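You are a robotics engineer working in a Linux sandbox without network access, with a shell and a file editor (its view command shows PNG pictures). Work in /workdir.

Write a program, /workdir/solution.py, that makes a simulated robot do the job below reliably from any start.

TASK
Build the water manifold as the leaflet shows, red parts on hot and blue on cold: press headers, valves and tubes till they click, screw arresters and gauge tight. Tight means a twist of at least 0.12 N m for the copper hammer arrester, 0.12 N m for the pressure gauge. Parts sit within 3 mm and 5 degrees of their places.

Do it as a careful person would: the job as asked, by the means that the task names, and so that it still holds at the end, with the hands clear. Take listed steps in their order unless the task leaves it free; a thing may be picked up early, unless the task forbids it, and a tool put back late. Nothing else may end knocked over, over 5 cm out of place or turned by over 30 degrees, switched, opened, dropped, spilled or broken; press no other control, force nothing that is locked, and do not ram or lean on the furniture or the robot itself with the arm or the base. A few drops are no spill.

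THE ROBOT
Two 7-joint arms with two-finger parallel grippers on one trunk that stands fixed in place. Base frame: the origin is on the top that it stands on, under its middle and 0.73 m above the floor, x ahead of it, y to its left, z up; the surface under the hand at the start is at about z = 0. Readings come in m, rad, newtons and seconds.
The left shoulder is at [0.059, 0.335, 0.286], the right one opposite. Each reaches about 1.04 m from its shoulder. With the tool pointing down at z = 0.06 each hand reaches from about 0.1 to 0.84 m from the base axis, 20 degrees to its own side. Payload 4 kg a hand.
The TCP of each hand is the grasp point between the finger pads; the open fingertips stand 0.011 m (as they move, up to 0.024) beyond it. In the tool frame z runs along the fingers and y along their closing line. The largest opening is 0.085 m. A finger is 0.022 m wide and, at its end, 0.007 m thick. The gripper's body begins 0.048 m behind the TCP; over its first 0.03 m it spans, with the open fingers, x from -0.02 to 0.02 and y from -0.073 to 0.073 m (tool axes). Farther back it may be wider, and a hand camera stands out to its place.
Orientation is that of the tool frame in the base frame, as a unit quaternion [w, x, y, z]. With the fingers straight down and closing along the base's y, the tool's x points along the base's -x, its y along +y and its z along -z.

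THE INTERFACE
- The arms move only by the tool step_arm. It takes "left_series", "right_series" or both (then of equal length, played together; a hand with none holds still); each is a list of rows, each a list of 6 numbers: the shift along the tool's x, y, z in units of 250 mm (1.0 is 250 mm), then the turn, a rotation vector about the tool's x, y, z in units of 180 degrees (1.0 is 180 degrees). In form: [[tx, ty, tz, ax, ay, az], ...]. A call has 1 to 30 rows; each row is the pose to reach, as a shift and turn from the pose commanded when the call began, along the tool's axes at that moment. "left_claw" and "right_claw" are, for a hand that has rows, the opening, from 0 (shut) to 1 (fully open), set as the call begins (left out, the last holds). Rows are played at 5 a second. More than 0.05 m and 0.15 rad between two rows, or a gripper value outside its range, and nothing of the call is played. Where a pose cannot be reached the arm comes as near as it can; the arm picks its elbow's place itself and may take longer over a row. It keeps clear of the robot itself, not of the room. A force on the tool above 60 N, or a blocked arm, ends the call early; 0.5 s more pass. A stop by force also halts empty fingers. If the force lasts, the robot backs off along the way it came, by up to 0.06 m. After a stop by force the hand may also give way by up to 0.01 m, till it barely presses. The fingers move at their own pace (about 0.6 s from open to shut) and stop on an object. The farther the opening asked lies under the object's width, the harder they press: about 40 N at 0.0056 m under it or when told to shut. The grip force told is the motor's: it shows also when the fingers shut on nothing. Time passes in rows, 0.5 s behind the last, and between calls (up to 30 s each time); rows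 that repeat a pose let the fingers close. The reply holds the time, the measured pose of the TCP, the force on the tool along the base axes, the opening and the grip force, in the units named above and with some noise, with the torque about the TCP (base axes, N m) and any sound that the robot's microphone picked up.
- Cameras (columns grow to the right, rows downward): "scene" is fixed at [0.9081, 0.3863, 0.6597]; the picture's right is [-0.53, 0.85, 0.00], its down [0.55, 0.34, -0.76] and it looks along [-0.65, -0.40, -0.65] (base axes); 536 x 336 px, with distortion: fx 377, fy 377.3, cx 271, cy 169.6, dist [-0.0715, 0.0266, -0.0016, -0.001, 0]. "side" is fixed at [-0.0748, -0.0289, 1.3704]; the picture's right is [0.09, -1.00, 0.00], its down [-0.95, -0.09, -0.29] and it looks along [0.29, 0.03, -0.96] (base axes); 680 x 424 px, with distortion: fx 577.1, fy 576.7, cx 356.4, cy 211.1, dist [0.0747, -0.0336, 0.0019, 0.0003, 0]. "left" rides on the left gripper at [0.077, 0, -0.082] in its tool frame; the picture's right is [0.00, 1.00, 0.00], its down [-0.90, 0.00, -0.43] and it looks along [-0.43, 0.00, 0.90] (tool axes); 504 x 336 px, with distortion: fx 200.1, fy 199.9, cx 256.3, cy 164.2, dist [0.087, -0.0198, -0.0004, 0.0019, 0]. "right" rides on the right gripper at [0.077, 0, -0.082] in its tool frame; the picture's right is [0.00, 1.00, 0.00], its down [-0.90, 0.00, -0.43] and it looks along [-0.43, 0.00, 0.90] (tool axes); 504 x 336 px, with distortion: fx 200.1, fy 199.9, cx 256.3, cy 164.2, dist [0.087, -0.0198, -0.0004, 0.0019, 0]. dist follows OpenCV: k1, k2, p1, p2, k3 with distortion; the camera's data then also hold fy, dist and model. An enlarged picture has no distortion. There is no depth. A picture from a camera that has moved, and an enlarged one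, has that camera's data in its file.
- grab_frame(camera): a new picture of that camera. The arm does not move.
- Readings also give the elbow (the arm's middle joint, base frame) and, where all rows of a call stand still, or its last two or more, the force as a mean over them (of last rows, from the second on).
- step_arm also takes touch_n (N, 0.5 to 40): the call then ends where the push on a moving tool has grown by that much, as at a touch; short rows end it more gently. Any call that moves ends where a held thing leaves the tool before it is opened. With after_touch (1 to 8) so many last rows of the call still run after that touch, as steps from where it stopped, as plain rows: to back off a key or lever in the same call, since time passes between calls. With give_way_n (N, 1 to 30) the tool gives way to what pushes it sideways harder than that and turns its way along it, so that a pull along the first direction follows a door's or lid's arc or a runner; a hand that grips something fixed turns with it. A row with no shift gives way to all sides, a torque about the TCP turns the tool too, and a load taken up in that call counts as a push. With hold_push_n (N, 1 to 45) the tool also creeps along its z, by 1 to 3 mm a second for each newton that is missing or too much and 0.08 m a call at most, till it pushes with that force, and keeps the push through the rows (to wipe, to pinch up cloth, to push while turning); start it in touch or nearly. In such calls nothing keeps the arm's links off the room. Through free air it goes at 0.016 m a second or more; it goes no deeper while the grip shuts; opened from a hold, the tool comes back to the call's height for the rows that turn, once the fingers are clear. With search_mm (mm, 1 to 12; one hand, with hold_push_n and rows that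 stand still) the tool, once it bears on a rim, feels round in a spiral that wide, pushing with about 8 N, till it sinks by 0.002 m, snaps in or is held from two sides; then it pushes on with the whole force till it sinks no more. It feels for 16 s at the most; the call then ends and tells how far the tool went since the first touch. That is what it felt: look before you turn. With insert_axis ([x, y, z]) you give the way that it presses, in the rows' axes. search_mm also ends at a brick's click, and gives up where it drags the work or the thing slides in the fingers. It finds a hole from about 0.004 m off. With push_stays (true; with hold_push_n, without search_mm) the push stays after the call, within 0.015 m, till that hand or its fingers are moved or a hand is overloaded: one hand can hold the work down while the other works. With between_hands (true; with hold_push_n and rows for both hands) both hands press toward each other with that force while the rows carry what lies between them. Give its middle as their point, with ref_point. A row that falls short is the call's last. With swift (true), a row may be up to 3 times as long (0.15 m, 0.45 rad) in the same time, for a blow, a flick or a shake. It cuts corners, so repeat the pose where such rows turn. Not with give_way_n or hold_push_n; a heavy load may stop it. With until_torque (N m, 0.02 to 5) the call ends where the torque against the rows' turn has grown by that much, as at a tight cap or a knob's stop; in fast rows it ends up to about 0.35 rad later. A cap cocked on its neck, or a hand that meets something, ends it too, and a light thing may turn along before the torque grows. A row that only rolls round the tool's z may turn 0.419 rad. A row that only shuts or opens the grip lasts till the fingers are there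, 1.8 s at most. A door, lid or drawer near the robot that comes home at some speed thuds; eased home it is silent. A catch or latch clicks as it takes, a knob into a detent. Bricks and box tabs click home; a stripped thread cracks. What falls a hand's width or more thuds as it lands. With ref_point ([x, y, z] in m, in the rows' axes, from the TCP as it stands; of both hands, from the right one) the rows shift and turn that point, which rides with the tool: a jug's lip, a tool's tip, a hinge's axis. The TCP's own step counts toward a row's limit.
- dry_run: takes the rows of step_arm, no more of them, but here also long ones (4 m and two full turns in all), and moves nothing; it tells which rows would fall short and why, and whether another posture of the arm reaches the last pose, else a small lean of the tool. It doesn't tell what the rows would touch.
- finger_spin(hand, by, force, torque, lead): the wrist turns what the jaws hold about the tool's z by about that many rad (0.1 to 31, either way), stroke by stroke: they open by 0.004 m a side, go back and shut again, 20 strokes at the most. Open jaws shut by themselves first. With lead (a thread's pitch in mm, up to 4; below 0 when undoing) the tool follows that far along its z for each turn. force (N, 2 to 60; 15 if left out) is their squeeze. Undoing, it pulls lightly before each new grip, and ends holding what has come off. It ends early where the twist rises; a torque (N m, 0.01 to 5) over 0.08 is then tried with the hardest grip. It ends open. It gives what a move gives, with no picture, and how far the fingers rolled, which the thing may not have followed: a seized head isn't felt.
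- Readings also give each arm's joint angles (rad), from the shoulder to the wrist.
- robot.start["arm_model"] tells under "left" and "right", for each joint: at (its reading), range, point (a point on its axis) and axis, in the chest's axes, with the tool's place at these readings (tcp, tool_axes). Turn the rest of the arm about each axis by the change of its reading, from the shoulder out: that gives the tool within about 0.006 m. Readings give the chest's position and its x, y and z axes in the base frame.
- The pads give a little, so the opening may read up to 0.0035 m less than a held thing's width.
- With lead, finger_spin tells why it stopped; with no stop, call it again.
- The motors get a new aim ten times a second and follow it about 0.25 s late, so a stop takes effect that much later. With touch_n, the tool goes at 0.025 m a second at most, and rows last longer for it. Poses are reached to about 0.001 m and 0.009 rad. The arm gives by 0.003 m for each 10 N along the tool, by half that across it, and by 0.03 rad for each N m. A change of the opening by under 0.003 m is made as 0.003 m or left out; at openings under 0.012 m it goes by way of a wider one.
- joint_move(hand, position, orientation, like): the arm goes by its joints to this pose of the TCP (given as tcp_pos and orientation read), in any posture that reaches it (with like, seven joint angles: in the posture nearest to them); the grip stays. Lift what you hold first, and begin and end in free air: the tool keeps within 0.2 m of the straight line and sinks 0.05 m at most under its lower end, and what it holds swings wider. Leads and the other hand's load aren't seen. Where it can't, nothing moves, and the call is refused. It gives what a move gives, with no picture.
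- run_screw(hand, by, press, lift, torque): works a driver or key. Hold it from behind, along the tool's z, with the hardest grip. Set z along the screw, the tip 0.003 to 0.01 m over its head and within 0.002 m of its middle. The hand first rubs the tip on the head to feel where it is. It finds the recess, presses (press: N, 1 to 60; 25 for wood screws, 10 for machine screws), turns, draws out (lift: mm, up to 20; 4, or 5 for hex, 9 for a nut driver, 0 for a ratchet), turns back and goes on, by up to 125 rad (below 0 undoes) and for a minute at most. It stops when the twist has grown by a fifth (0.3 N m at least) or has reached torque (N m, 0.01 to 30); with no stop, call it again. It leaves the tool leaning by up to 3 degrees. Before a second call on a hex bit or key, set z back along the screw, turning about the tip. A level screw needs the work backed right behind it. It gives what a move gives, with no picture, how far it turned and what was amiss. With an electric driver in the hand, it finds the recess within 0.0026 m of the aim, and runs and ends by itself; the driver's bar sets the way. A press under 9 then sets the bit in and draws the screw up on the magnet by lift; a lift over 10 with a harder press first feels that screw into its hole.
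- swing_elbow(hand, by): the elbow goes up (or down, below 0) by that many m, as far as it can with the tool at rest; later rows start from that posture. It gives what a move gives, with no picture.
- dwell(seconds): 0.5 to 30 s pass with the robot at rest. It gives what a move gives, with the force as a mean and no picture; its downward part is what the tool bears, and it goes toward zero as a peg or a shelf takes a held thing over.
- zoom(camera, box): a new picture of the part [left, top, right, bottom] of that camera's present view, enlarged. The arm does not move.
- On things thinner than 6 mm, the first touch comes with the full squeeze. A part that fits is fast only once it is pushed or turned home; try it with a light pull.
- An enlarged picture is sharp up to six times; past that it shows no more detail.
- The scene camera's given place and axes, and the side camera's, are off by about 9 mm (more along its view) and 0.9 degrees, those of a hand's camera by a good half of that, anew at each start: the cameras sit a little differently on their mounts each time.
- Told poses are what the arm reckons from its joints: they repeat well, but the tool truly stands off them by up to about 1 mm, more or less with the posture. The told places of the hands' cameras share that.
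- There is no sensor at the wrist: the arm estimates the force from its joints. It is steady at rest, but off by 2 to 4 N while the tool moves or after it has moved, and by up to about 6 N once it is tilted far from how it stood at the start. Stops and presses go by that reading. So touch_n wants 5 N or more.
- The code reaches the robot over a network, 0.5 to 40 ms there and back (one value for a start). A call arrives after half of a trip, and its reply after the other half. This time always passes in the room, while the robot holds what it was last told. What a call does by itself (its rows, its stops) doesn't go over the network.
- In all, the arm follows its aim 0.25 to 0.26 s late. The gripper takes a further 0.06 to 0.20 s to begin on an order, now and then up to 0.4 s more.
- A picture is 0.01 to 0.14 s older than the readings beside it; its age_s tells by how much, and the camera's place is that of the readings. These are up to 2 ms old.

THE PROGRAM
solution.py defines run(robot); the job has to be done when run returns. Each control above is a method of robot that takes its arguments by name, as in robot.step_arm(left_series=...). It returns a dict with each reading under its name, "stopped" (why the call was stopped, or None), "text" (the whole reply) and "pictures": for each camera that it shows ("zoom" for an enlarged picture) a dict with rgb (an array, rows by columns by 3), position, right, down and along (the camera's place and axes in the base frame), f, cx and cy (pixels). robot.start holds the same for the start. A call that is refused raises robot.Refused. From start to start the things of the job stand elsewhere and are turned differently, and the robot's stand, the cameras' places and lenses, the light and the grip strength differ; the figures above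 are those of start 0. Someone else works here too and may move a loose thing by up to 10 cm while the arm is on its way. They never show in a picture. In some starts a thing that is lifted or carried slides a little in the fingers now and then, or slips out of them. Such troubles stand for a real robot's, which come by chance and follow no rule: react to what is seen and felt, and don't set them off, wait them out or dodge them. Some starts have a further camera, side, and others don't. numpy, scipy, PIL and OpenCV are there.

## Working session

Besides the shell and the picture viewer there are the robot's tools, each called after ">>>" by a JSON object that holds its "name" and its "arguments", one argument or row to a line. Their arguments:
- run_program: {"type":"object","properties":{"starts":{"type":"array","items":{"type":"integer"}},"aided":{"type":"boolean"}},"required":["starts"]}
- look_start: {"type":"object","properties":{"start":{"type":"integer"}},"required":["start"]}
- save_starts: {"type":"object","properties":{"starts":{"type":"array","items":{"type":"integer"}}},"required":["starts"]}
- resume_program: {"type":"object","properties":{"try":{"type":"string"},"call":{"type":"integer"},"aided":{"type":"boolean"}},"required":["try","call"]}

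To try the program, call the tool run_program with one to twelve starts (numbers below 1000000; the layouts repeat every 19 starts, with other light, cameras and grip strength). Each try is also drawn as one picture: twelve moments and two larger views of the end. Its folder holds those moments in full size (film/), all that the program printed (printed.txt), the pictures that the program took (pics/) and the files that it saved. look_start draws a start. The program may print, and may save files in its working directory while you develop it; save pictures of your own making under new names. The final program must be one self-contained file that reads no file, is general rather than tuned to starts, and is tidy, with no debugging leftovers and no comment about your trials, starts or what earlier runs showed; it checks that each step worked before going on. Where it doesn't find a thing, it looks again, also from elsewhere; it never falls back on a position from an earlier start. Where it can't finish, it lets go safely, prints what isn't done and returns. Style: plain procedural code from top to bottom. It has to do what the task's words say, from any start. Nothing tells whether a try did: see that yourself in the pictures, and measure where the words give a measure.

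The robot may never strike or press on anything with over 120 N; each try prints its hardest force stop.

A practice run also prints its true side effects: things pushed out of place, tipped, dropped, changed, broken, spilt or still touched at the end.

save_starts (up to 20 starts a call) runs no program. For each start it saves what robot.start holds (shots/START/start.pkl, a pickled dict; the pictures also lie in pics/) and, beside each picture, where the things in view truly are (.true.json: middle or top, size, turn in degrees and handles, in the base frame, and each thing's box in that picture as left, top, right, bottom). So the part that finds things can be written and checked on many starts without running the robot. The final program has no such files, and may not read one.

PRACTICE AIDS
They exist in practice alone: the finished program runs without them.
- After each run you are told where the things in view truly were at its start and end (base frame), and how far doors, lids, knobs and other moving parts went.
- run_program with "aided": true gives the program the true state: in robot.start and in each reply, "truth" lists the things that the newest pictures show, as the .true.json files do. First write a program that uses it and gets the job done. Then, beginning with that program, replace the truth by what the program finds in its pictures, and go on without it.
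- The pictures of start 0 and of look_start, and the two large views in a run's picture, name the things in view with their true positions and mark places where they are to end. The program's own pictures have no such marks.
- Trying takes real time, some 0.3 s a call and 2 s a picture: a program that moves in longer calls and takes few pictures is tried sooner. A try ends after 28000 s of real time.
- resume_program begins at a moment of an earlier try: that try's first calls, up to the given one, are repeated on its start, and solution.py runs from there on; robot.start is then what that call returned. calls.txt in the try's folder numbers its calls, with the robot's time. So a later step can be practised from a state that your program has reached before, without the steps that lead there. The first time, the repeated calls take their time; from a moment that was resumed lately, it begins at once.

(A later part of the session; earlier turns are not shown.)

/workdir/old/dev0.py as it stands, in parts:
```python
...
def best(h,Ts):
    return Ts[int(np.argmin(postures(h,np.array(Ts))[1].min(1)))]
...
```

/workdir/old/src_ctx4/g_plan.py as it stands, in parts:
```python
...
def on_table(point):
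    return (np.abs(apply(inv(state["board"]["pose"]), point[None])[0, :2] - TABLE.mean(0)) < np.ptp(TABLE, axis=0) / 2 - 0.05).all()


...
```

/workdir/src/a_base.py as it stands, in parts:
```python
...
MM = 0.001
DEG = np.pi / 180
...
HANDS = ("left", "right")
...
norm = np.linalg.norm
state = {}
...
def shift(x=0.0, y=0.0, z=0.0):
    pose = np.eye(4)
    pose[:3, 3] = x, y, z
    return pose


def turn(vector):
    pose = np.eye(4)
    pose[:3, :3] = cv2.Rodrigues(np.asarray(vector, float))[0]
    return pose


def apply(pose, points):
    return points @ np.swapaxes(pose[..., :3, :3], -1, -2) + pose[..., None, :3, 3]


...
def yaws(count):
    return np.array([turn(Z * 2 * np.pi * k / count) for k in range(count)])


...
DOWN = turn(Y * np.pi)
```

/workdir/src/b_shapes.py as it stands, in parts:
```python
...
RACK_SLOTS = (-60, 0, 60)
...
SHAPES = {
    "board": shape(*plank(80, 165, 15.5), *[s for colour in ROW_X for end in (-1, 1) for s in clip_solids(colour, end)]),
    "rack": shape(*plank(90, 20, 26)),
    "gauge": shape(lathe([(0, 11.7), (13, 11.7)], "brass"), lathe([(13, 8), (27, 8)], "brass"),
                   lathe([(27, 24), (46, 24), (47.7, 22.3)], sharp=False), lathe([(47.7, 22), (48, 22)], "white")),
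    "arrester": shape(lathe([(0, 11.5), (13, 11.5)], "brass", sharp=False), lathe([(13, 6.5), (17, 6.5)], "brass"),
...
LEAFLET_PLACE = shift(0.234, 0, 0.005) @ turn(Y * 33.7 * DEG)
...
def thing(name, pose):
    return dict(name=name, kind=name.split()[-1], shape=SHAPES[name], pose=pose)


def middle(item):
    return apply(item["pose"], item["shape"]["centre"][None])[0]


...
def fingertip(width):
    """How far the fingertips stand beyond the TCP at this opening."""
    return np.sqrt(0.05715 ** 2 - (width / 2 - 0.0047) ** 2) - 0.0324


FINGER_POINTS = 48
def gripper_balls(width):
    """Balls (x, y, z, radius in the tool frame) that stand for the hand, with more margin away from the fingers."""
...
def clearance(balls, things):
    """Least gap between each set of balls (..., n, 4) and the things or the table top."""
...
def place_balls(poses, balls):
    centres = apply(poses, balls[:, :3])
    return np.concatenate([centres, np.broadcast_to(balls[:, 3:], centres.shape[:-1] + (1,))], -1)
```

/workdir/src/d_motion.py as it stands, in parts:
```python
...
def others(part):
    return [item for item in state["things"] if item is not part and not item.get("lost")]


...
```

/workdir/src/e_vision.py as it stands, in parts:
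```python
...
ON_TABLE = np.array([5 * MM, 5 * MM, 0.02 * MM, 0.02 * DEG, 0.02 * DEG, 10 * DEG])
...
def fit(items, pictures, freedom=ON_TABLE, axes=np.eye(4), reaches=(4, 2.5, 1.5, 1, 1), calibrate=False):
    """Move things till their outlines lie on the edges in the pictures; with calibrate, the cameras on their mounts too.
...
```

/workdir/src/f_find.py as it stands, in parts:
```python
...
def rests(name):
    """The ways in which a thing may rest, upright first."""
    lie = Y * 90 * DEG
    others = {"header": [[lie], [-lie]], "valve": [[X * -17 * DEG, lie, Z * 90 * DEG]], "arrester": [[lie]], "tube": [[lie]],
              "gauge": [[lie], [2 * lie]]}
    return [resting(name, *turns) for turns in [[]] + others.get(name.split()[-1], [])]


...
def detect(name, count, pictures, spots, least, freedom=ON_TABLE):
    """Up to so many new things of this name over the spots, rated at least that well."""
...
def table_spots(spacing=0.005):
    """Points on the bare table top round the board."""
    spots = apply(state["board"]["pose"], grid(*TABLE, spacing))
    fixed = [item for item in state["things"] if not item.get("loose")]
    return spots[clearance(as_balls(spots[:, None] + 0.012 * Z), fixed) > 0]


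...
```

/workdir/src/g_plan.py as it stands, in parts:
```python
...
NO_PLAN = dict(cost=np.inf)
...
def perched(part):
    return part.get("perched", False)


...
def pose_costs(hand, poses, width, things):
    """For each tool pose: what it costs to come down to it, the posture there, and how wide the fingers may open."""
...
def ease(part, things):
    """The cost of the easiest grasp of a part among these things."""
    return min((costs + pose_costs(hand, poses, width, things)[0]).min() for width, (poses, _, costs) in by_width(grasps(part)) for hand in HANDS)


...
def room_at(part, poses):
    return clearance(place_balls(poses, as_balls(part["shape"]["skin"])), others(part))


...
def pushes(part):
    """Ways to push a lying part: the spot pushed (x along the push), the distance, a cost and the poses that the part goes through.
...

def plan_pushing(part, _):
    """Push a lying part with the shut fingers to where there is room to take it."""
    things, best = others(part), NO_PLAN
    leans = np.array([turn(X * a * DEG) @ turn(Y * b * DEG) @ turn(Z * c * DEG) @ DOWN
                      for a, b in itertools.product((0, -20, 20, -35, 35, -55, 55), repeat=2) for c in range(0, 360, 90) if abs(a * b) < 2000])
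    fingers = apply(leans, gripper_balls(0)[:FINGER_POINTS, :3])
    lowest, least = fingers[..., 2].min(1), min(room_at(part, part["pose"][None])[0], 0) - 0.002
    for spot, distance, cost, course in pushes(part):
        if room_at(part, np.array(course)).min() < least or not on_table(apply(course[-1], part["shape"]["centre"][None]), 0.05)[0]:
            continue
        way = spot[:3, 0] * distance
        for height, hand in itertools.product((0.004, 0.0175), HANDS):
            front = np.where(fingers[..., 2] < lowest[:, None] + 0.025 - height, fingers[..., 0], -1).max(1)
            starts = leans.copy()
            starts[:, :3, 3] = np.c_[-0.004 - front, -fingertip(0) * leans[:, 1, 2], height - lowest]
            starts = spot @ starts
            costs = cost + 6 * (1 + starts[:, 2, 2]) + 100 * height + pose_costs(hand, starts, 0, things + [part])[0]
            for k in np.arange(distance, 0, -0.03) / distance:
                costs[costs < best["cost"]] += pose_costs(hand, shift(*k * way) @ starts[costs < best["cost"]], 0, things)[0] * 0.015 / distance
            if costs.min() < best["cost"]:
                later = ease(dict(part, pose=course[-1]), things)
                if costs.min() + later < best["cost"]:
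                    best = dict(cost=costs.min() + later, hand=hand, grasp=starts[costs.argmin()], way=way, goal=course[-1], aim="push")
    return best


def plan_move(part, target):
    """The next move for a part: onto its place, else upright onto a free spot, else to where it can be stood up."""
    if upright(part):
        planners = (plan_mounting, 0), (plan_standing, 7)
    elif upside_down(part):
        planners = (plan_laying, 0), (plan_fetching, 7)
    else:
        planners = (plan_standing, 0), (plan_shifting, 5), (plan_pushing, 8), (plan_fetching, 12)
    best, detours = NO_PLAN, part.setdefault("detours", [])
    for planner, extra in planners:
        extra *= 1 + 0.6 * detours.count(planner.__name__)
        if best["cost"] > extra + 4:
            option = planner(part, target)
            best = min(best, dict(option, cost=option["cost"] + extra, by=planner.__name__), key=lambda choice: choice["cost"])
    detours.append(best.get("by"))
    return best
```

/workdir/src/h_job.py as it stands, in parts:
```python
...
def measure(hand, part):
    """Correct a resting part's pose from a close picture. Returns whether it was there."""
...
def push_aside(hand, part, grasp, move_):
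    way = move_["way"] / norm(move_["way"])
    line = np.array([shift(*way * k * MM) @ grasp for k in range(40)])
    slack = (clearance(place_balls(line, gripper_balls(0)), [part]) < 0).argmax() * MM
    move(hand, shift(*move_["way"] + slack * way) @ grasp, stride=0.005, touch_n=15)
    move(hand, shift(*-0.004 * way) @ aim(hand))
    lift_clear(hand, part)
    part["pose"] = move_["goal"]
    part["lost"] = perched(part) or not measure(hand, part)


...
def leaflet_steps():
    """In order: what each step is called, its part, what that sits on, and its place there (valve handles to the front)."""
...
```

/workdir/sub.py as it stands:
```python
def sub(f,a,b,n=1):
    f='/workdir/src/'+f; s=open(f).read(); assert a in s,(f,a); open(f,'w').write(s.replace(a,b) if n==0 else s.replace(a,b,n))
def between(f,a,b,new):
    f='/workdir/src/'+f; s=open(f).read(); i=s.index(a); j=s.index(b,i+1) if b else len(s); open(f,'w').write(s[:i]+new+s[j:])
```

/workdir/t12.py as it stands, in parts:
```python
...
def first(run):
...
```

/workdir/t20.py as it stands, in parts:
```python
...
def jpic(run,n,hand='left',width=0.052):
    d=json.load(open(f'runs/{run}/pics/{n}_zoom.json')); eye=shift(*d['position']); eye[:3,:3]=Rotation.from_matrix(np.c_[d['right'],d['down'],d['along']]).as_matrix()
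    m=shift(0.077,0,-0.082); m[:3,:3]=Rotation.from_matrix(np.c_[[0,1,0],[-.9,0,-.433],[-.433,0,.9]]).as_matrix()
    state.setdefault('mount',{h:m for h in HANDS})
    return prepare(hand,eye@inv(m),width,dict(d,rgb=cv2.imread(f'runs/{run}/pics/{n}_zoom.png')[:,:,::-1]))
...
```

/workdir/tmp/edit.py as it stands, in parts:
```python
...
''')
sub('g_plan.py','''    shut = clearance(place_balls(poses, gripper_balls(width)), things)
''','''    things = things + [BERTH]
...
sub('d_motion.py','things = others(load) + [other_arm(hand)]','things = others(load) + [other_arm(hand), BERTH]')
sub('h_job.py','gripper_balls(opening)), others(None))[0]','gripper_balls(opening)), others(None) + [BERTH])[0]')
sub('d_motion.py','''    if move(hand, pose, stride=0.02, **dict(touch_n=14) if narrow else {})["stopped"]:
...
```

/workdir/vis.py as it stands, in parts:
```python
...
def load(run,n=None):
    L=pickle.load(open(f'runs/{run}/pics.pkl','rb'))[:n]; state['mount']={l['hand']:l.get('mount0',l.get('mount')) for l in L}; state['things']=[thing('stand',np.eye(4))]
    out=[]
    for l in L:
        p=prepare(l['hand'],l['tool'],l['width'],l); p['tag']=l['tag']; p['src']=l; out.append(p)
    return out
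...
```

View /workdir/tmp/o.png

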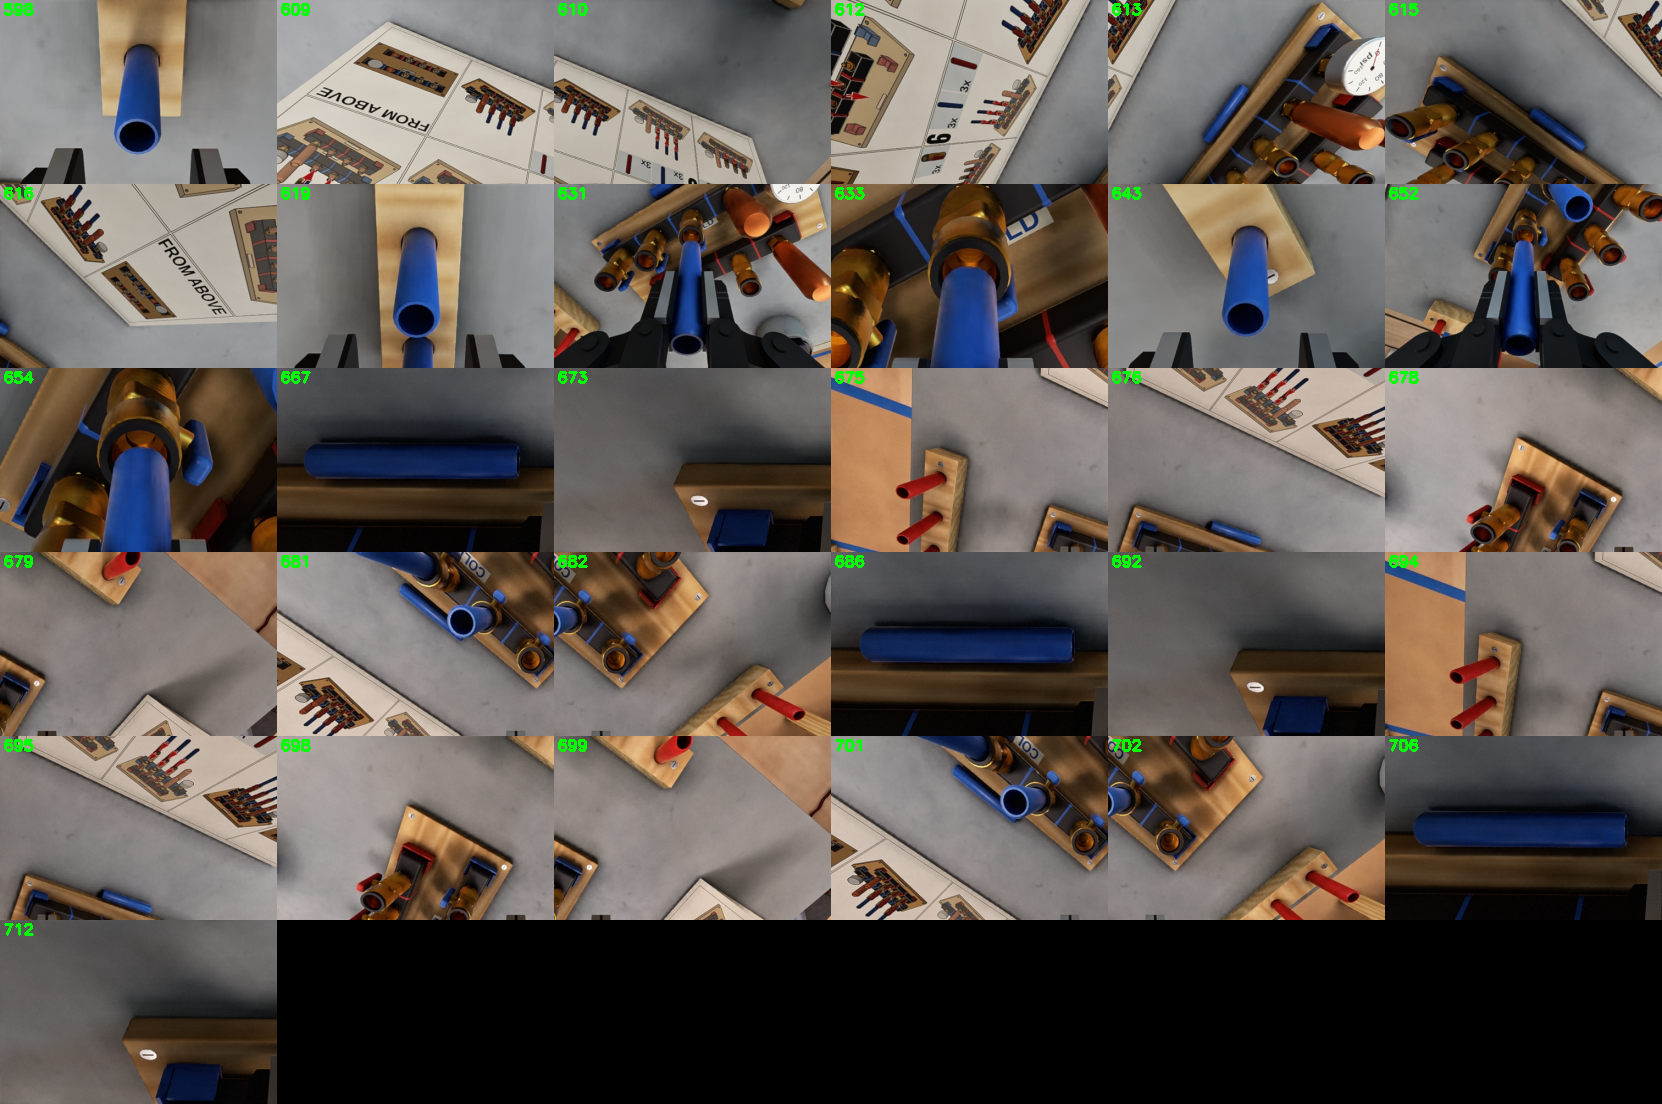

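```bash
cd /workdir; cat > t25.py <<'EOF'
from t20 import *
import time
run='037_start7001'
def scene(by,n):
    board=thing('board',shift(0.285,by)); state['board']=board; done={'board':board}; state['things']=[thing('stand',np.eye(4)),board,thing('neighbours',board['pose']),thing('leaflet',board['pose']@LEAFLET_PLACE)]
    for label,name,seat,place in leaflet_steps()[:n]:
        done[label]=thing(name,done[seat]['pose']@place); state['things'].append(done[label])
    return done
if __name__=='__main__':
    done=scene(0.027,14); v=done['blue tube 3']; target=v['pose']; state['things'].pop()
    state.pop('mount',None); P=[jpic(run,n,width=0) for n in (675,676,678,679,681,682)]
    print(np.round(fit([done[k] for k in done if k!='blue tube 3'],P,freedom=ON_TABLE/100,reaches=(12,8,6,4,3,2,1),calibrate=True),2))
    f=detect('blue tube',1,P,table_spots(),0.2)[0]; print(pp(f['pose']),f['rating'],middle(f))
    for n in (667,673):
        d=json.load(open(f'runs/{run}/pics/{n}_zoom.json')); print(n,pp(jpic(run,n,width=0)['tool']))
    f['loose']=True; state['things'].append(f)
    t=time.time(); m=plan_move(f,target); print(m['by'],m['hand'],m['cost'],pp(m['grasp']),m.get('way'),time.time()-t)
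    print('lowest finger point',apply(m['grasp'],gripper_balls(0)[:FINGER_POINTS,:3])[:,2].min())
EOF
python t25.py; grep -n "def board_shape\|\"board\"\]\|LEAFLET_PLACE =\|^TABLE" -A3 src/b_shapes.py | head -40
```

```text
[0.88 0.74 0.53 0.   0.   0.   0.84 0.93 0.85 0.   0.75 0.7  0.81 0.81]
(376.2 -21.2 8.0 | -100.0 90.0 169.6) 0.701693639418571 [0.376 0.024 0.008]
667 (385.0 -41.4 61.5 | 0.6 19.6 179.7)
673 (383.4 115.7 61.8 | 0.6 19.6 179.8)
plan_pushing right 14.714221098533518 (384.7 -38.2 44.3 | 0.3 20.0 180.0) [-0.001  0.16  -0.   ] 20.605549573898315
lowest finger point 0.0175
109:LEAFLET_PLACE = shift(0.234, 0, 0.005) @ turn(Y * 33.7 * DEG)
110:TABLE = np.array([[-0.36, -0.56], [0.435, 0.368]])
111-
112-
113-def thing(name, pose):
--
126:    return (np.abs(apply(inv(state["board"]["pose"]), points)[..., :2] - TABLE.mean(0)) < np.ptp(TABLE, axis=0) / 2 - margin).all(-1)
127-
128-
129-def fingertip(width):
```

```bash
cd /workdir; cat > tmp/ed.py <<'EOF'
from sub import *
sub('g_plan.py','''            costs = cost + 6 * (1 + starts[:, 2, 2]) + 100 * height + pose_costs(hand, starts, 0, things + [part])[0]
''','''            tips = place_balls(np.array([shift(*spot[:3, 0] * k) @ starts for k in (0.01, 0.02)]), gripper_balls(0)[:FINGER_POINTS])
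            costs = np.where(clearance(tips, [part]).min(0) < -0.002, cost + 6 * (1 + starts[:, 2, 2]) + 100 * height, np.inf)
            costs += sum(6 * (norm((starts - old)[:, :3, 3], axis=1) < 0.02) for old in part.get("pushed", []))
            costs[costs < best["cost"]] += pose_costs(hand, starts[costs < best["cost"]], 0, things + [part])[0]
''')
sub('h_job.py','''    part["pose"] = move_["goal"]
    part["lost"] = perched(part) or not measure(hand, part)''','''    part["pose"] = move_["goal"]
    part.setdefault("pushed", []).append(grasp)
    part["lost"] = perched(part) or not measure(hand, part)''')
EOF
PYTHONPATH=. python tmp/ed.py; python t25.py; cat t19.py | head -50; sed -n 129,181p src/b_shapes.py
```

```text
[0.88 0.74 0.53 0.   0.   0.   0.84 0.93 0.85 0.   0.75 0.7  0.81 0.81]
(376.2 -21.2 8.0 | -100.0 90.0 169.6) 0.701693639418571 [0.376 0.024 0.008]
667 (385.0 -41.4 61.5 | 0.6 19.6 179.7)
673 (383.4 115.7 61.8 | 0.6 19.6 179.8)
plan_pushing right 20.937347901356567 (390.4 -36.2 28.1 | -89.7 0.0 145.0) [-0.001  0.16  -0.   ] 9.764485836029053
lowest finger point 0.004
"""parts lying against the robot's bases: t19.py name"""
exec(open('/workdir/t17.py').read().split("if __name__")[0])
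def code(m): return 'NONE' if m['cost']>100 else '%s%.0f%s'%(m['hand'][0].upper(),m['cost'],{'place':'','push':'P','table':'>' if m['goal'][2,2]>0.9 else '~'}[m['aim']])
name,label,call={'tube':('red tube','red tube 3',10000),'valve':('red valve','red valve 3',420),'arrester':('arrester','hot arrester',150)}[sys.argv[1]]
rng=np.random.default_rng(int(sys.argv[2]))
for centre,R in (((0.06,0.33),0.0465),((0.06,-0.33),0.0465),((0,0),0.052)):
  for ang in (-80,-40,0,30,70):
    at('029_start5033',call); 
    if centre[1]>0.3 and ang>20: continue
    if centre[1]==0 and abs(ang)<35: continue
    part=[t for t in state['things'] if t.get('loose') and t['name']==name][0]; part['detours']=[]; part.pop('tried',None)
    tg=target(label); rest=rests(name)[1]
    a=ang*DEG+rng.uniform(-.2,.2); best=None
    yaw=a+np.pi/2+np.pi*rng.integers(2)-np.arctan2(rest[1,2],rest[0,2]); off=rng.uniform(-0.012,0.012)
    for d in np.arange(0.05,0.12,0.0005):
        pose=shift(*centre)@turn(Z*a)@shift(d,off)@turn(-Z*a)@turn(Z*yaw)@rest
        if room_at(part,pose[None])[0]>-0.0003: break
    part['pose']=pose; line=[]; t0=time.time()
    for _ in range(7):
        m=plan_move(part,tg); line.append(code(m))
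        if m['cost']>100 or m['aim']=='place': break
        part['pose']=m['goal']; state['hand']=m['hand']
    print(name,centre,ang,round(d*1000),round(off*1000),' '.join(line),'%.0fs'%(time.time()-t0),flush=True)
def fingertip(width):
    """How far the fingertips stand beyond the TCP at this opening."""
    return np.sqrt(0.05715 ** 2 - (width / 2 - 0.0047) ** 2) - 0.0324


FINGER_POINTS = 48


def gripper_balls(width):
    """Balls (x, y, z, radius in the tool frame) that stand for the hand, with more margin away from the fingers."""
    y, z = width / 2 / MM, fingertip(width) / MM
    finger = [(x, y + out, z - back, 0) for x in (-11, -4, 4, 11)
              for out, back in ((0, 0), (7, 0), (13, 6), (13, 18), (13, 30), (0, 18))]
    links = [(x, *ball) for x in (-9, 9) for ball in ((y + 11, z - 38, 10), (y + 23, z - 48, 11), (y / 2 + 40, -55, 13), (59, -76, 14))]
    links += [(0, 23, -69, 22), (0, 23, -88, 24), (-38, 12, -103, 24), (55, 25, -155, 28)]
    body = [(0, 0, -69, 22), (0, 0, -115, 43), (0, 0, -148, 44), (55, 0, -115, 18), (81.5, 0, -100, 26)]
    body += [(0, 0, -back, 56) for back in (190, 230, 270, 310)]
    return np.concatenate([np.multiply(half, [1, side, 1, 1]) for half in (finger, links) for side in (1, -1)] + [body]) * MM


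def gripper_thing(pose, width):
    """The fingers as a hand camera sees them."""
    y, z = width / 2 / MM, fingertip(width) / MM
    pad = list(itertools.product((-11, 11), (y, y + 7), (z - 37.5, z - 0.7)))
    back = [(x, *p) for x in (-7.5, 7.5) for p in ((y + 1, z - 1), (y + 7, z - 1), (y + 13.5, z - 7), (y + 13.5, z - 38), (y + 1, z - 38))]
    link = [(x, *p) for x in (-20, 20) for p in ((y, z - 42), (y + 16, z - 33), (y + 34, z - 45), (72, -80), (0, -50))]
    return dict(pose=pose, shape=dict(solids=[solid(np.multiply(p, [1, side, 1]), "pad" if p is pad else None, sharp=p is pad)
                                              for p in (pad, back, link) for side in (-1, 1)]))


def clearance(balls, things):
    """Least gap between each set of balls (..., n, 4) and the things or the table top."""
    points, radii = balls[..., :3].reshape(-1, 3), balls[..., 3].ravel()
    gap = np.minimum(points[:, 2] + 0.004 - radii, 0.05)
    for item in things:
        near = np.flatnonzero(norm(points - middle(item), axis=1) < item["shape"]["radius"] + radii + 0.04)
        local = apply(inv(item["pose"]), points[near])
        for piece in item["shape"]["solids"] if len(near) else ():
            out = np.abs(local - piece["centre"])
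            if piece["round"]:
                out = np.c_[norm(out[:, :2], axis=1), np.full(len(out), -1.0), out[:, 2]]
            out = out - piece["half"]
            gap[near] = np.minimum(gap[near], norm(np.maximum(out, 0), axis=1) + np.minimum(out.max(1), 0) - radii[near])
    return gap.reshape(balls.shape[:-1]).min(-1)


def as_balls(points, radius=0.0):
    return np.concatenate([points, np.full(points.shape[:-1] + (1,), radius)], -1)


def place_balls(poses, balls):
    centres = apply(poses, balls[:, :3])
    return np.concatenate([centres, np.broadcast_to(balls[:, 3:], centres.shape[:-1] + (1,))], -1)
```

```bash
cd /workdir; nproc; sed -n 75,108p src/b_shapes.py; cat > t26.py <<'EOF'
"""t26.py seed count: dropped parts lying against fixed things; chains of planned moves"""
from t25 import *
def code(m): return 'NONE' if m['cost']>100 else '%s%.0f%s'%(m['hand'][0].upper(),m['cost'],{'place':'','push':'P','table':'>' if m['goal'][2,2]>0.9 else '~'}[m['aim']])
rng=np.random.default_rng(int(sys.argv[1]))
for _ in range(int(sys.argv[2])):
    by=rng.choice([0.027,0.027,0.127,0.227,0.427]); n=int(rng.choice([5,8,11,12,14,14,15,17,17]))
    done=scene(by,n); label=list(done)[-1]; part=done[label]; target=part['pose']; state['things'].pop(); state.pop('hand',None)
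    for colour,side in (('red',1),('blue',-1)):
        rack=dict(thing(colour+' rack',shift(0.3,by+side*0.315)),shape=SHAPES['rack']); state['things'].append(rack)
        for x in RACK_SLOTS[:3-sum(k.startswith(colour+' tube') for k in done)]:
            state['things'].append(dict(thing(colour+' tube',rack['pose']@shift(x*MM,0,0.006)),loose=True))
    part['loose']=True; state['things'].append(part); rest=rests(part['name'])[1]
    # roll it from a free spot toward the board or a rack till it touches
    while True:
        where=rng.choice(['far','near','left','right','rack','leaflet'],p=[.3,.25,.1,.1,.15,.1]); s=rng.uniform(-1,1)
        start,way={'far':((0.42,by+0.15*s),-X),'near':((0.16,by+0.15*s),X),'left':((0.285+0.07*s,by+0.22),-Y),'right':((0.285+0.07*s,by-0.22),Y),
                   'rack':((0.3+0.07*s,by+(k:=rng.choice([-1,1]))*0.24),k*Y),'leaflet':((0.43,by+0.2*s),X)}[where]
        yaw=np.arctan2(way[1],way[0])+np.pi/2+np.pi*rng.integers(2)-np.arctan2(rest[1,2],rest[0,2])+rng.normal(0,0.04)
        poses=np.array([shift(*np.r_[start,0]+way*d)@turn(Z*yaw)@rest for d in np.arange(0,0.12,0.0005)])
        hit=room_at(part,poses)<0.0002
        if hit.any() and hit.argmax()>0: break
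    part['pose']=poses[hit.argmax()-1]; first=middle(part)-[0,by,0]; line=[]; t0=time.time()
    for _ in range(7):
        m=plan_move(part,target); line.append(code(m))
        if m['cost']>100 or m['aim']=='place': break
        if m['aim']=='push': part.setdefault('pushed',[]).append(m['grasp'])
        part['pose']=m['goal']; state['hand']=m['hand']
    print(by,label,where,(first[:2]*1000).round(),' '.join(line),'%.0fs'%(time.time()-t0),flush=True)
EOF
N=$(nproc); for s in $(seq 1 $N); do OMP_NUM_THREADS=1 OPENBLAS_NUM_THREADS=1 timeout 540 python t26.py $s 30 > tmp/t26_$s.txt 2>&1 & done; wait; cat tmp/t26_*.txt | wc -l; cat tmp/t26_*.txt | grep "P\|NONE\|Error" | head -70
```

```text
2
            block((x + 15.5, x + 19.9), (y - end * 21.7, y), (15.5, 34.3), colour, sharp=False),
            block((x - 19.9, x + 19.9), (y + end * 0.5, y + end * 4.4), (15.5, 34.3), colour, sharp=False),
            block((x - 19.9, x + 19.9), (y - end * 21.7, y + end * 4.4), (15.5, 18), colour, sharp=False)]


SHAPES = {
    "board": shape(*plank(80, 165, 15.5), *[s for colour in ROW_X for end in (-1, 1) for s in clip_solids(colour, end)]),
    "rack": shape(*plank(90, 20, 26)),
    "gauge": shape(lathe([(0, 11.7), (13, 11.7)], "brass"), lathe([(13, 8), (27, 8)], "brass"),
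                   lathe([(27, 24), (46, 24), (47.7, 22.3)], sharp=False), lathe([(47.7, 22), (48, 22)], "white")),
    "arrester": shape(lathe([(0, 11.5), (13, 11.5)], "brass", sharp=False), lathe([(13, 6.5), (17, 6.5)], "brass"),
                      lathe([(17, 8), (22, 13.45), (92.3, 13.45), (99.5, 8.9)], "copper")),
}
for tint in PORTS:
    SHAPES[tint + " header"] = header_shape(tint)
    SHAPES[tint + " valve"] = valve = valve_shape(tint)
    SHAPES[tint + " valve handle"] = shape(*[dict(piece, colour=None, sharp=False) for piece in valve["solids"][:-1]], valve["solids"][-1])
    SHAPES[tint + " tube"] = shape(lathe([(0, 7), (2, 8), (88, 8), (90, 7)], tint), lathe([(-0.1, 5.8), (0, 5.8)]), lathe([(90, 5.8), (90.1, 5.8)]))
    SHAPES[tint + " rack"] = shape(*SHAPES["rack"]["solids"], *[lathe([(26, 8), (94, 8), (96, 7)], tint, x=x) for x in RACK_SLOTS])


def stand_shape(margin):
    """The robot's own mast and arm bases in the base frame."""
    return shape(lathe([(0, 52 + margin), (60, 52 + margin)]), block((-90, 85), (-32, 32), (35, 100)), block((-300, 30), (-30, 30), (100, 900)),
                 *[lathe([(z0, r), (z1, r)], x=60, y=y) for y in (-330, 330) for z0, z1, r in ((0, 170, 46.5 + margin), (170, 370, 62))])


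# The arms do not let a hand come closer to the stand than the berth.
SHAPES["stand"], BERTH = stand_shape(0), dict(shape=stand_shape(10), pose=np.eye(4))
# Round the board: the leaflet and the neighbouring work.
SHAPES["leaflet"] = shape(block((0, 0.5), (-211, 211), (0, 308), "white"), block((0.5, 150), (-217, 217), (-6, 308), sharp=False))
SHAPES["neighbours"] = shape(block((171, 248), (-1000, -393), (0, 14)), block((171, 248), (-1000, -410), (0, 47)),
                             block((255, 440), (-1000, -530), (0, 270)), block((-30, 130), (-1000, -435), (0, 10)))
SHAPES["unknown"] = shape(lathe([(0, 30), (30, 30)]))
60
0.127 blue tube 3 leaflet [ 510. -142.] R14P R2> R0 6s
0.427 blue tube 1 rack [287. 287.] NONE 3s
0.427 red tube 1 near [196. -51.] NONE 5s
0.027 blue tube 3 far [374. -29.] NONE 7s
0.027 red tube 1 far [378.  -4.] NONE 6s
0.027 red tube 1 near [196. -67.] NONE 6s
0.127 hot arrester near [191. -12.] L17P R4> R0 25s
0.227 red tube 3 left [251. 174.] L21P L8~ L2> L0 9s
0.227 blue tube 3 rack [251. 286.] NONE 3s
0.227 red tube 3 far [374.  91.] NONE 6s
0.027 red tube 3 rack [ 353. -287.] NONE 4s
0.427 hot arrester left [316. 179.] L13P L4> L1 10s
0.027 blue tube 3 rack [289. 286.] NONE 4s
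0.127 red tube 1 leaflet [510. 131.] L17P L7~ L2> L0 8s
0.227 red tube 3 far [374. -37.] NONE 6s
0.227 hot arrester left [268. 179.] L13P L7~ L2> L0 14s
0.027 blue tube 1 rack [ 318. -286.] NONE 4s
0.027 hot arrester far [379.  79.] L13P L3> L0 19s
0.027 blue tube 1 near [196.  49.] NONE 6s
0.127 red tube 3 right [ 266. -176.] NONE 5s
0.027 hot arrester far [379. -65.] L14P L3> L0 25s
0.427 blue tube 3 leaflet [511. 110.] L18P L3> L0 5s
0.227 blue tube 3 leaflet [509.  76.] NONE 5s
0.027 blue tube 3 far [ 374. -110.] NONE 6s
0.427 red tube 1 far [ 374. -133.] L19P L8~ L2> L1 10s
0.027 blue tube 3 far [374. -20.] NONE 6s
0.027 blue tube 3 leaflet [509.  73.] NONE 6s
0.027 blue tube 1 near [195. 117.] NONE 6s
0.427 red tube 3 near [194.  58.] NONE 6s
0.127 blue tube 1 near [196.  28.] NONE 7s
0.127 red tube 3 left [331. 174.] L21P L10~ L2> L0 9s
0.227 blue tube 1 near [195. -85.] NONE 7s
0.127 red tube 1 near [196. 119.] NONE 6s
0.227 red tube 3 left [322. 174.] L25P L8> L0 7s
0.427 red tube 3 far [375. -15.] NONE 5s
0.227 blue tube 3 leaflet [510. 100.] L19P L4> L0 5s
0.027 blue tube 3 leaflet [ 511. -109.] L17P R4> R0 7s
0.027 hot arrester far [379. 128.] L12P L3> L0 12s
0.127 red tube 3 near [196. -54.] NONE 6s
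0.227 blue tube 1 near [196.  34.] NONE 6s
0.127 red tube 3 far [374. -87.] NONE 7s
0.227 hot arrester far [379. -13.] L16P L5> L0 29s
0.427 red tube 3 rack [237. 285.] NONE 2s
0.427 hot arrester far [379.  36.] L14P L3> L1 21s
0.127 red tube 3 rack [307. 286.] NONE 3s
0.227 blue tube 3 right [ 242. -174.] NONE 7s
0.127 hot arrester far [380. 122.] L12P L3> L0 11s
```

```bash
cd /workdir; cat > tmp/ed.py <<'EOF'
from sub import *
s=open('src/g_plan.py').read()
a=s.index('def plan_pushing'); b=s.index('def plan_move')
new='''def push_starts(part, spot):
    """Poses of the shut hand just behind the spot, from which its fingers meet the part; and their costs."""
    leans = np.array([turn(X * a * DEG) @ turn(Y * b * DEG) @ turn(Z * c * DEG) @ DOWN
                      for a, b in itertools.product((0, -20, 20, -35, 35, -55, 55), repeat=2) for c in range(0, 360, 90) if abs(a * b) < 2000])
    fingers, starts, costs = gripper_balls(0)[:FINGER_POINTS], [], []
    points = apply(leans, fingers[:, :3])
    lowest = points[..., 2].min(1)
    for height, aside in itertools.product((0.004, 0.0175), (0, -0.007, 0.007)):
        front = np.where(points[..., 2] < lowest[:, None] + 0.025 - height, points[..., 0], -1).max(1)
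        leans[:, :3, 3] = np.c_[-0.004 - front, aside - fingertip(0) * leans[:, 1, 2], height - lowest]
        starts.append(spot @ leans)
        costs.append(6 * (1 + leans[:, 2, 2]) + 100 * height + 200 * abs(aside))
    starts, costs = np.concatenate(starts), np.concatenate(costs)
    costs += sum(6 * (norm((starts - old)[:, :3, 3], axis=1) < 0.02) for old in part.get("pushed", []))
    meets = np.min([clearance(place_balls(shift(*spot[:3, 0] * k) @ starts, fingers), [part]) for k in (0.01, 0.02)], axis=0) < -0.002
    meets &= clearance(place_balls(starts, gripper_balls(0)), others(None)) > 0.0012
    return starts[meets], costs[meets]


def plan_pushing(part, _):
    """Push a lying part with the shut fingers to where there is room to take it."""
    things, best = others(part), NO_PLAN
    least = min(room_at(part, part["pose"][None])[0], 0) - 0.002
    for spot, distance, cost, course in pushes(part):
        if room_at(part, np.array(course)).min() < least or not on_table(apply(course[-1], part["shape"]["centre"][None]), 0.05)[0]:
            continue
        way, cost = spot[:3, 0] * distance, cost + ease(dict(part, pose=course[-1]), things)
        starts, extras = push_starts(part, spot)
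        for hand in HANDS:
            costs = cost + extras
            for share, weight in [(0, 1)] + [(k / distance, 0.015 / distance) for k in np.arange(distance, 0, -0.03)]:
                open_ = costs < best["cost"]
                costs[open_] += weight * pose_costs(hand, shift(*share * way) @ starts[open_], 0, things if share else things + [part])[0]
            if costs.min(initial=np.inf) < best["cost"]:
                best = dict(cost=costs.min(), hand=hand, grasp=starts[costs.argmin()], way=way, goal=course[-1], aim="push")
    return best


'''
open('src/g_plan.py','w').write(s[:a]+new+s[b:])
EOF
PYTHONPATH=. python tmp/ed.py; for s in 1 2; do OMP_NUM_THREADS=1 OPENBLAS_NUM_THREADS=1 timeout 570 python t26.py $s 30 > tmp/t26_$s.txt 2>&1 & done; wait; cat tmp/t26_*.txt | wc -l; cat tmp/t26_*.txt | grep "P\|NONE\|Error" | head -70
```

```text
60
0.127 blue tube 3 leaflet [ 510. -142.] L13P R3> R0 8s
0.427 blue tube 1 rack [287. 287.] L16P L3> L0 8s
0.427 red tube 1 near [196. -51.] NONE 12s
0.027 blue tube 3 far [374. -29.] L16P L3> L0 16s
0.027 red tube 1 far [378.  -4.] R18P L4> L0 14s
0.027 red tube 1 near [196. -67.] NONE 15s
0.127 hot arrester near [191. -12.] R17P L5> R1 25s
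0.227 red tube 3 left [251. 174.] L15P L8~ L2> L0 14s
0.227 blue tube 3 rack [251. 286.] R16P L4> L0 7s
0.227 red tube 3 far [374.  91.] L15P L6~ L2> L0 18s
0.027 red tube 3 rack [ 353. -287.] R14P R2> R0 10s
0.427 hot arrester left [316. 179.] L13P L4> L1 14s
0.027 blue tube 3 rack [289. 286.] L16P R8~ R2> R0 11s
0.127 red tube 1 leaflet [510. 131.] R14P L8~ L2> L0 10s
0.227 red tube 3 far [374. -37.] L16P L2> L1 16s
0.227 hot arrester left [268. 179.] L13P L7~ L2> L0 18s
0.027 blue tube 1 rack [ 318. -286.] R15P L4> L0 9s
0.027 hot arrester far [379.  79.] L13P L3> L0 24s
0.027 blue tube 1 near [196.  49.] NONE 15s
0.127 red tube 3 right [ 266. -176.] L17P R8> R0 11s
0.027 hot arrester far [379. -65.] L14P L3> L0 23s
0.427 blue tube 3 leaflet [511. 110.] L15P L3> L0 8s
0.227 blue tube 3 leaflet [509.  76.] R21P R11~ R2> L1 12s
0.027 blue tube 3 far [ 374. -110.] R15P R8~ R2> R0 16s
0.427 red tube 1 far [ 374. -133.] L14P L2> L1 12s
0.027 blue tube 3 far [374. -20.] L17P L7~ L2> L0 18s
0.027 blue tube 3 leaflet [509.  73.] R16P L3> L0 9s
0.027 blue tube 1 near [195. 117.] R15P L6> L0 15s
0.427 red tube 3 near [194.  58.] NONE 12s
0.127 blue tube 1 near [196.  28.] NONE 17s
0.127 red tube 3 left [331. 174.] L14P L2> L0 12s
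0.227 blue tube 1 near [195. -85.] R16P R7~ R2> R0 20s
0.127 red tube 1 near [196. 119.] R17P R8> R0 15s
0.227 red tube 3 left [322. 174.] L14P L2> L0 12s
0.427 red tube 3 far [375. -15.] L17P L2> L0 13s
0.227 blue tube 3 leaflet [510. 100.] L15P L4> L0 8s
0.027 blue tube 3 leaflet [ 511. -109.] R15P R3> R0 10s
0.027 hot arrester far [379. 128.] L12P L3> L0 18s
0.127 red tube 3 near [196. -54.] NONE 17s
0.227 blue tube 1 near [196.  34.] NONE 14s
0.127 red tube 3 far [374. -87.] L15P L7~ L2> L1 21s
0.227 hot arrester far [379. -13.] L16P L5> L0 25s
0.427 red tube 3 rack [237. 285.] L18P L2> L0 6s
0.427 hot arrester far [379.  36.] L14P L3> L1 20s
0.127 red tube 3 rack [307. 286.] L16P L2> L0 8s
0.227 blue tube 3 right [ 242. -174.] L14P L3> L0 16s
0.127 hot arrester far [380. 122.] L12P L3> L0 15s
```

```bash
cd /workdir; cat > tmp/ed.py <<'EOF'
from sub import *
sub('g_plan.py','''    leans = np.array([turn(X * a * DEG) @ turn(Y * b * DEG) @ turn(Z * c * DEG) @ DOWN
                      for a, b in itertools.product((0, -20, 20, -35, 35, -55, 55), repeat=2) for c in range(0, 360, 90) if abs(a * b) < 2000])
    fingers, starts''','''    angles = np.array([0, -20, 20, -35, 35, -55, 55]) * DEG
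    leans = np.array([turn(X * a) @ turn(Y * b) @ heading @ DOWN
                      for a in (*angles, -10 * DEG, 10 * DEG) for b in angles for heading in yaws(4) if abs(a * b) < 0.6])
    fingers, starts''')
EOF
PYTHONPATH=. python tmp/ed.py; sed -i "s/where=rng.choice(\['far','near','left','right','rack','leaflet'\],p=\[.3,.25,.1,.1,.15,.1\])/where=sys.argv[3] if len(sys.argv)>3 else rng.choice(['far','near','left','right','rack','leaflet'],p=[.3,.25,.1,.1,.15,.1])/" t26.py; for s in 3 4; do OMP_NUM_THREADS=1 OPENBLAS_NUM_THREADS=1 timeout 500 python t26.py $s 18 near > tmp/t26_$s.txt 2>&1 & done; wait; cat tmp/t26_[34].txt
```

```text
0.427 hot arrester near [191. -79.] L16P L3> R14> R17> R21> R26> R30> 29s
0.027 hot arrester near [191. -20.] L15P L3> L0 28s
0.227 red tube 1 near [ 196. -116.] R19P R7~ R2> R0 24s
0.127 blue tube 1 near [196.  26.] NONE 23s
0.227 red valve 3 near [185.  45.] R12~ R3> R1 33s
0.427 hot arrester near [191. 142.] L7> L1 1s
0.027 red tube 3 near [196.  26.] NONE 21s
0.127 hot arrester near [190.  62.] R15~ L3> R1 28s
0.227 blue tube 3 near [196. 129.] R21P L5> L0 16s
0.027 red valve 3 near [185.  72.] R8~ R3> R0 10s
0.027 red tube 3 near [196.  47.] NONE 22s
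0.427 blue tube 1 near [195.  78.] L22P L7~ L2> L0 19s
0.127 red tube 3 near [196. -32.] NONE 23s
0.027 red tube 1 near [196. -62.] NONE 21s
0.127 blue tube 3 near [196. -30.] NONE 19s
0.227 blue valve 3 near [185.  74.] R8~ R2> L1 7s
0.427 red tube 3 near [196. -88.] L22P L4> L1 18s
0.427 red tube 3 near [194.  37.] NONE 14s
0.227 red tube 3 near [196.   3.] NONE 20s
0.127 blue tube 3 near [196. -37.] NONE 23s
0.227 red tube 3 near [195.  13.] NONE 18s
0.427 blue tube 1 near [194.  87.] L20P L7~ L2> L0 17s
0.227 red tube 3 near [196. 129.] NONE 15s
0.027 red tube 1 near [196. 133.] R15P R9~ R2> R1 22s
0.127 blue tube 3 near [195.  -2.] NONE 20s
0.427 blue tube 1 near [196. -83.] NONE 18s
0.427 red tube 3 near [196.  25.] NONE 16s
0.027 blue tube 3 near [196.  53.] NONE 22s
0.127 blue valve 3 near [186. -12.] L9~ L2> L0 9s
0.427 blue valve 3 near [185. 139.] L7~ L2> L1 4s
0.127 red tube 1 near [ 196. -137.] L14P L2> L0 19s
0.027 red tube 3 near [196. -67.] NONE 21s
0.027 red tube 3 near [195. -21.] NONE 16s
0.427 red tube 3 near [196. -31.] NONE 16s
0.227 hot arrester near [191. -32.] R14P L3> R1 28s
0.027 red valve 3 near [ 185. -127.] L8~ L3> L0 8s
```

```bash
cd /workdir; ls; ls src old runs | head -100; wc -l src/*.py solution.py; diff <(cat solution.py) old/final_d.py && echo same
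```

```text
ba.py
errs.py
exp
geo.py
mk.py
mock.py
old
pics
runs
sheet.py
shots
show.py
solution.py
src
start0
sub.py
t1.py
t10.py
t11.py
t12.py
t13.py
t14.py
t15.py
t16.py
t17.py
t18.py
t19.py
t2.py
t20.py
t21.py
t22.py
t23.py
t24.py
t25.py
t26.py
t3.py
t4.py
t5.py
t6.py
t7.py
t8.py
t9.py
tile.py
tmp
truths.py
vis.py
old:
dev0.py
final_a.py
final_b.py
final_c.py
final_d.py
src_023
src_026
src_029
src_ctx4
src_final_a
src_final_b
x0.py
x1.py
x2.py

runs:
002_start0
003_start0
004_start0
005_start0
007_start0
008_start0
008_start19
008_start38
009_start0
009_start38
010_start0
011_start12
011_start15
011_start2
011_start24
011_start37
011_start4
012_start0
013_start0
014_start0
015_start0
016_start0
017_start0
017_start12
017_start2
017_start4
017_start6
017_start9
018_start0
018_start15
018_start2
018_start4
018_start6
018_start9
019_start0
019_start15
019_start2
019_start4
019_start6
019_start9
020_start0
021_start0
022_start12
022_start13
022_start18
022_start2
022_start6
022_start9
023_start1
023_start10
023_start11
023_start14
023_start16
023_start17
023_start18
023_start3
023_start5
023_start7
023_start8
024_start5000
024_start5001
024_start5002
024_start5003
024_start5004
024_start5005
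024_start5006
024_start5007
024_start5008
024_start5009
025_start5003
025_start5010
025_start5011
025_start5012
025_start5013
025_start5014
025_start5015
025_start5016
025_start5017
025_start5018
025_start5019
025_start5022
026_start5012
026_start5015
    63 src/a_base.py
   181 src/b_shapes.py
    66 src/c_kin.py
   220 src/d_motion.py
    58 src/dev.py
   269 src/e_vision.py
   295 src/f_find.py
   291 src/g_plan.py
   524 src/h_job.py
  1854 solution.py
  3821 total
same
```

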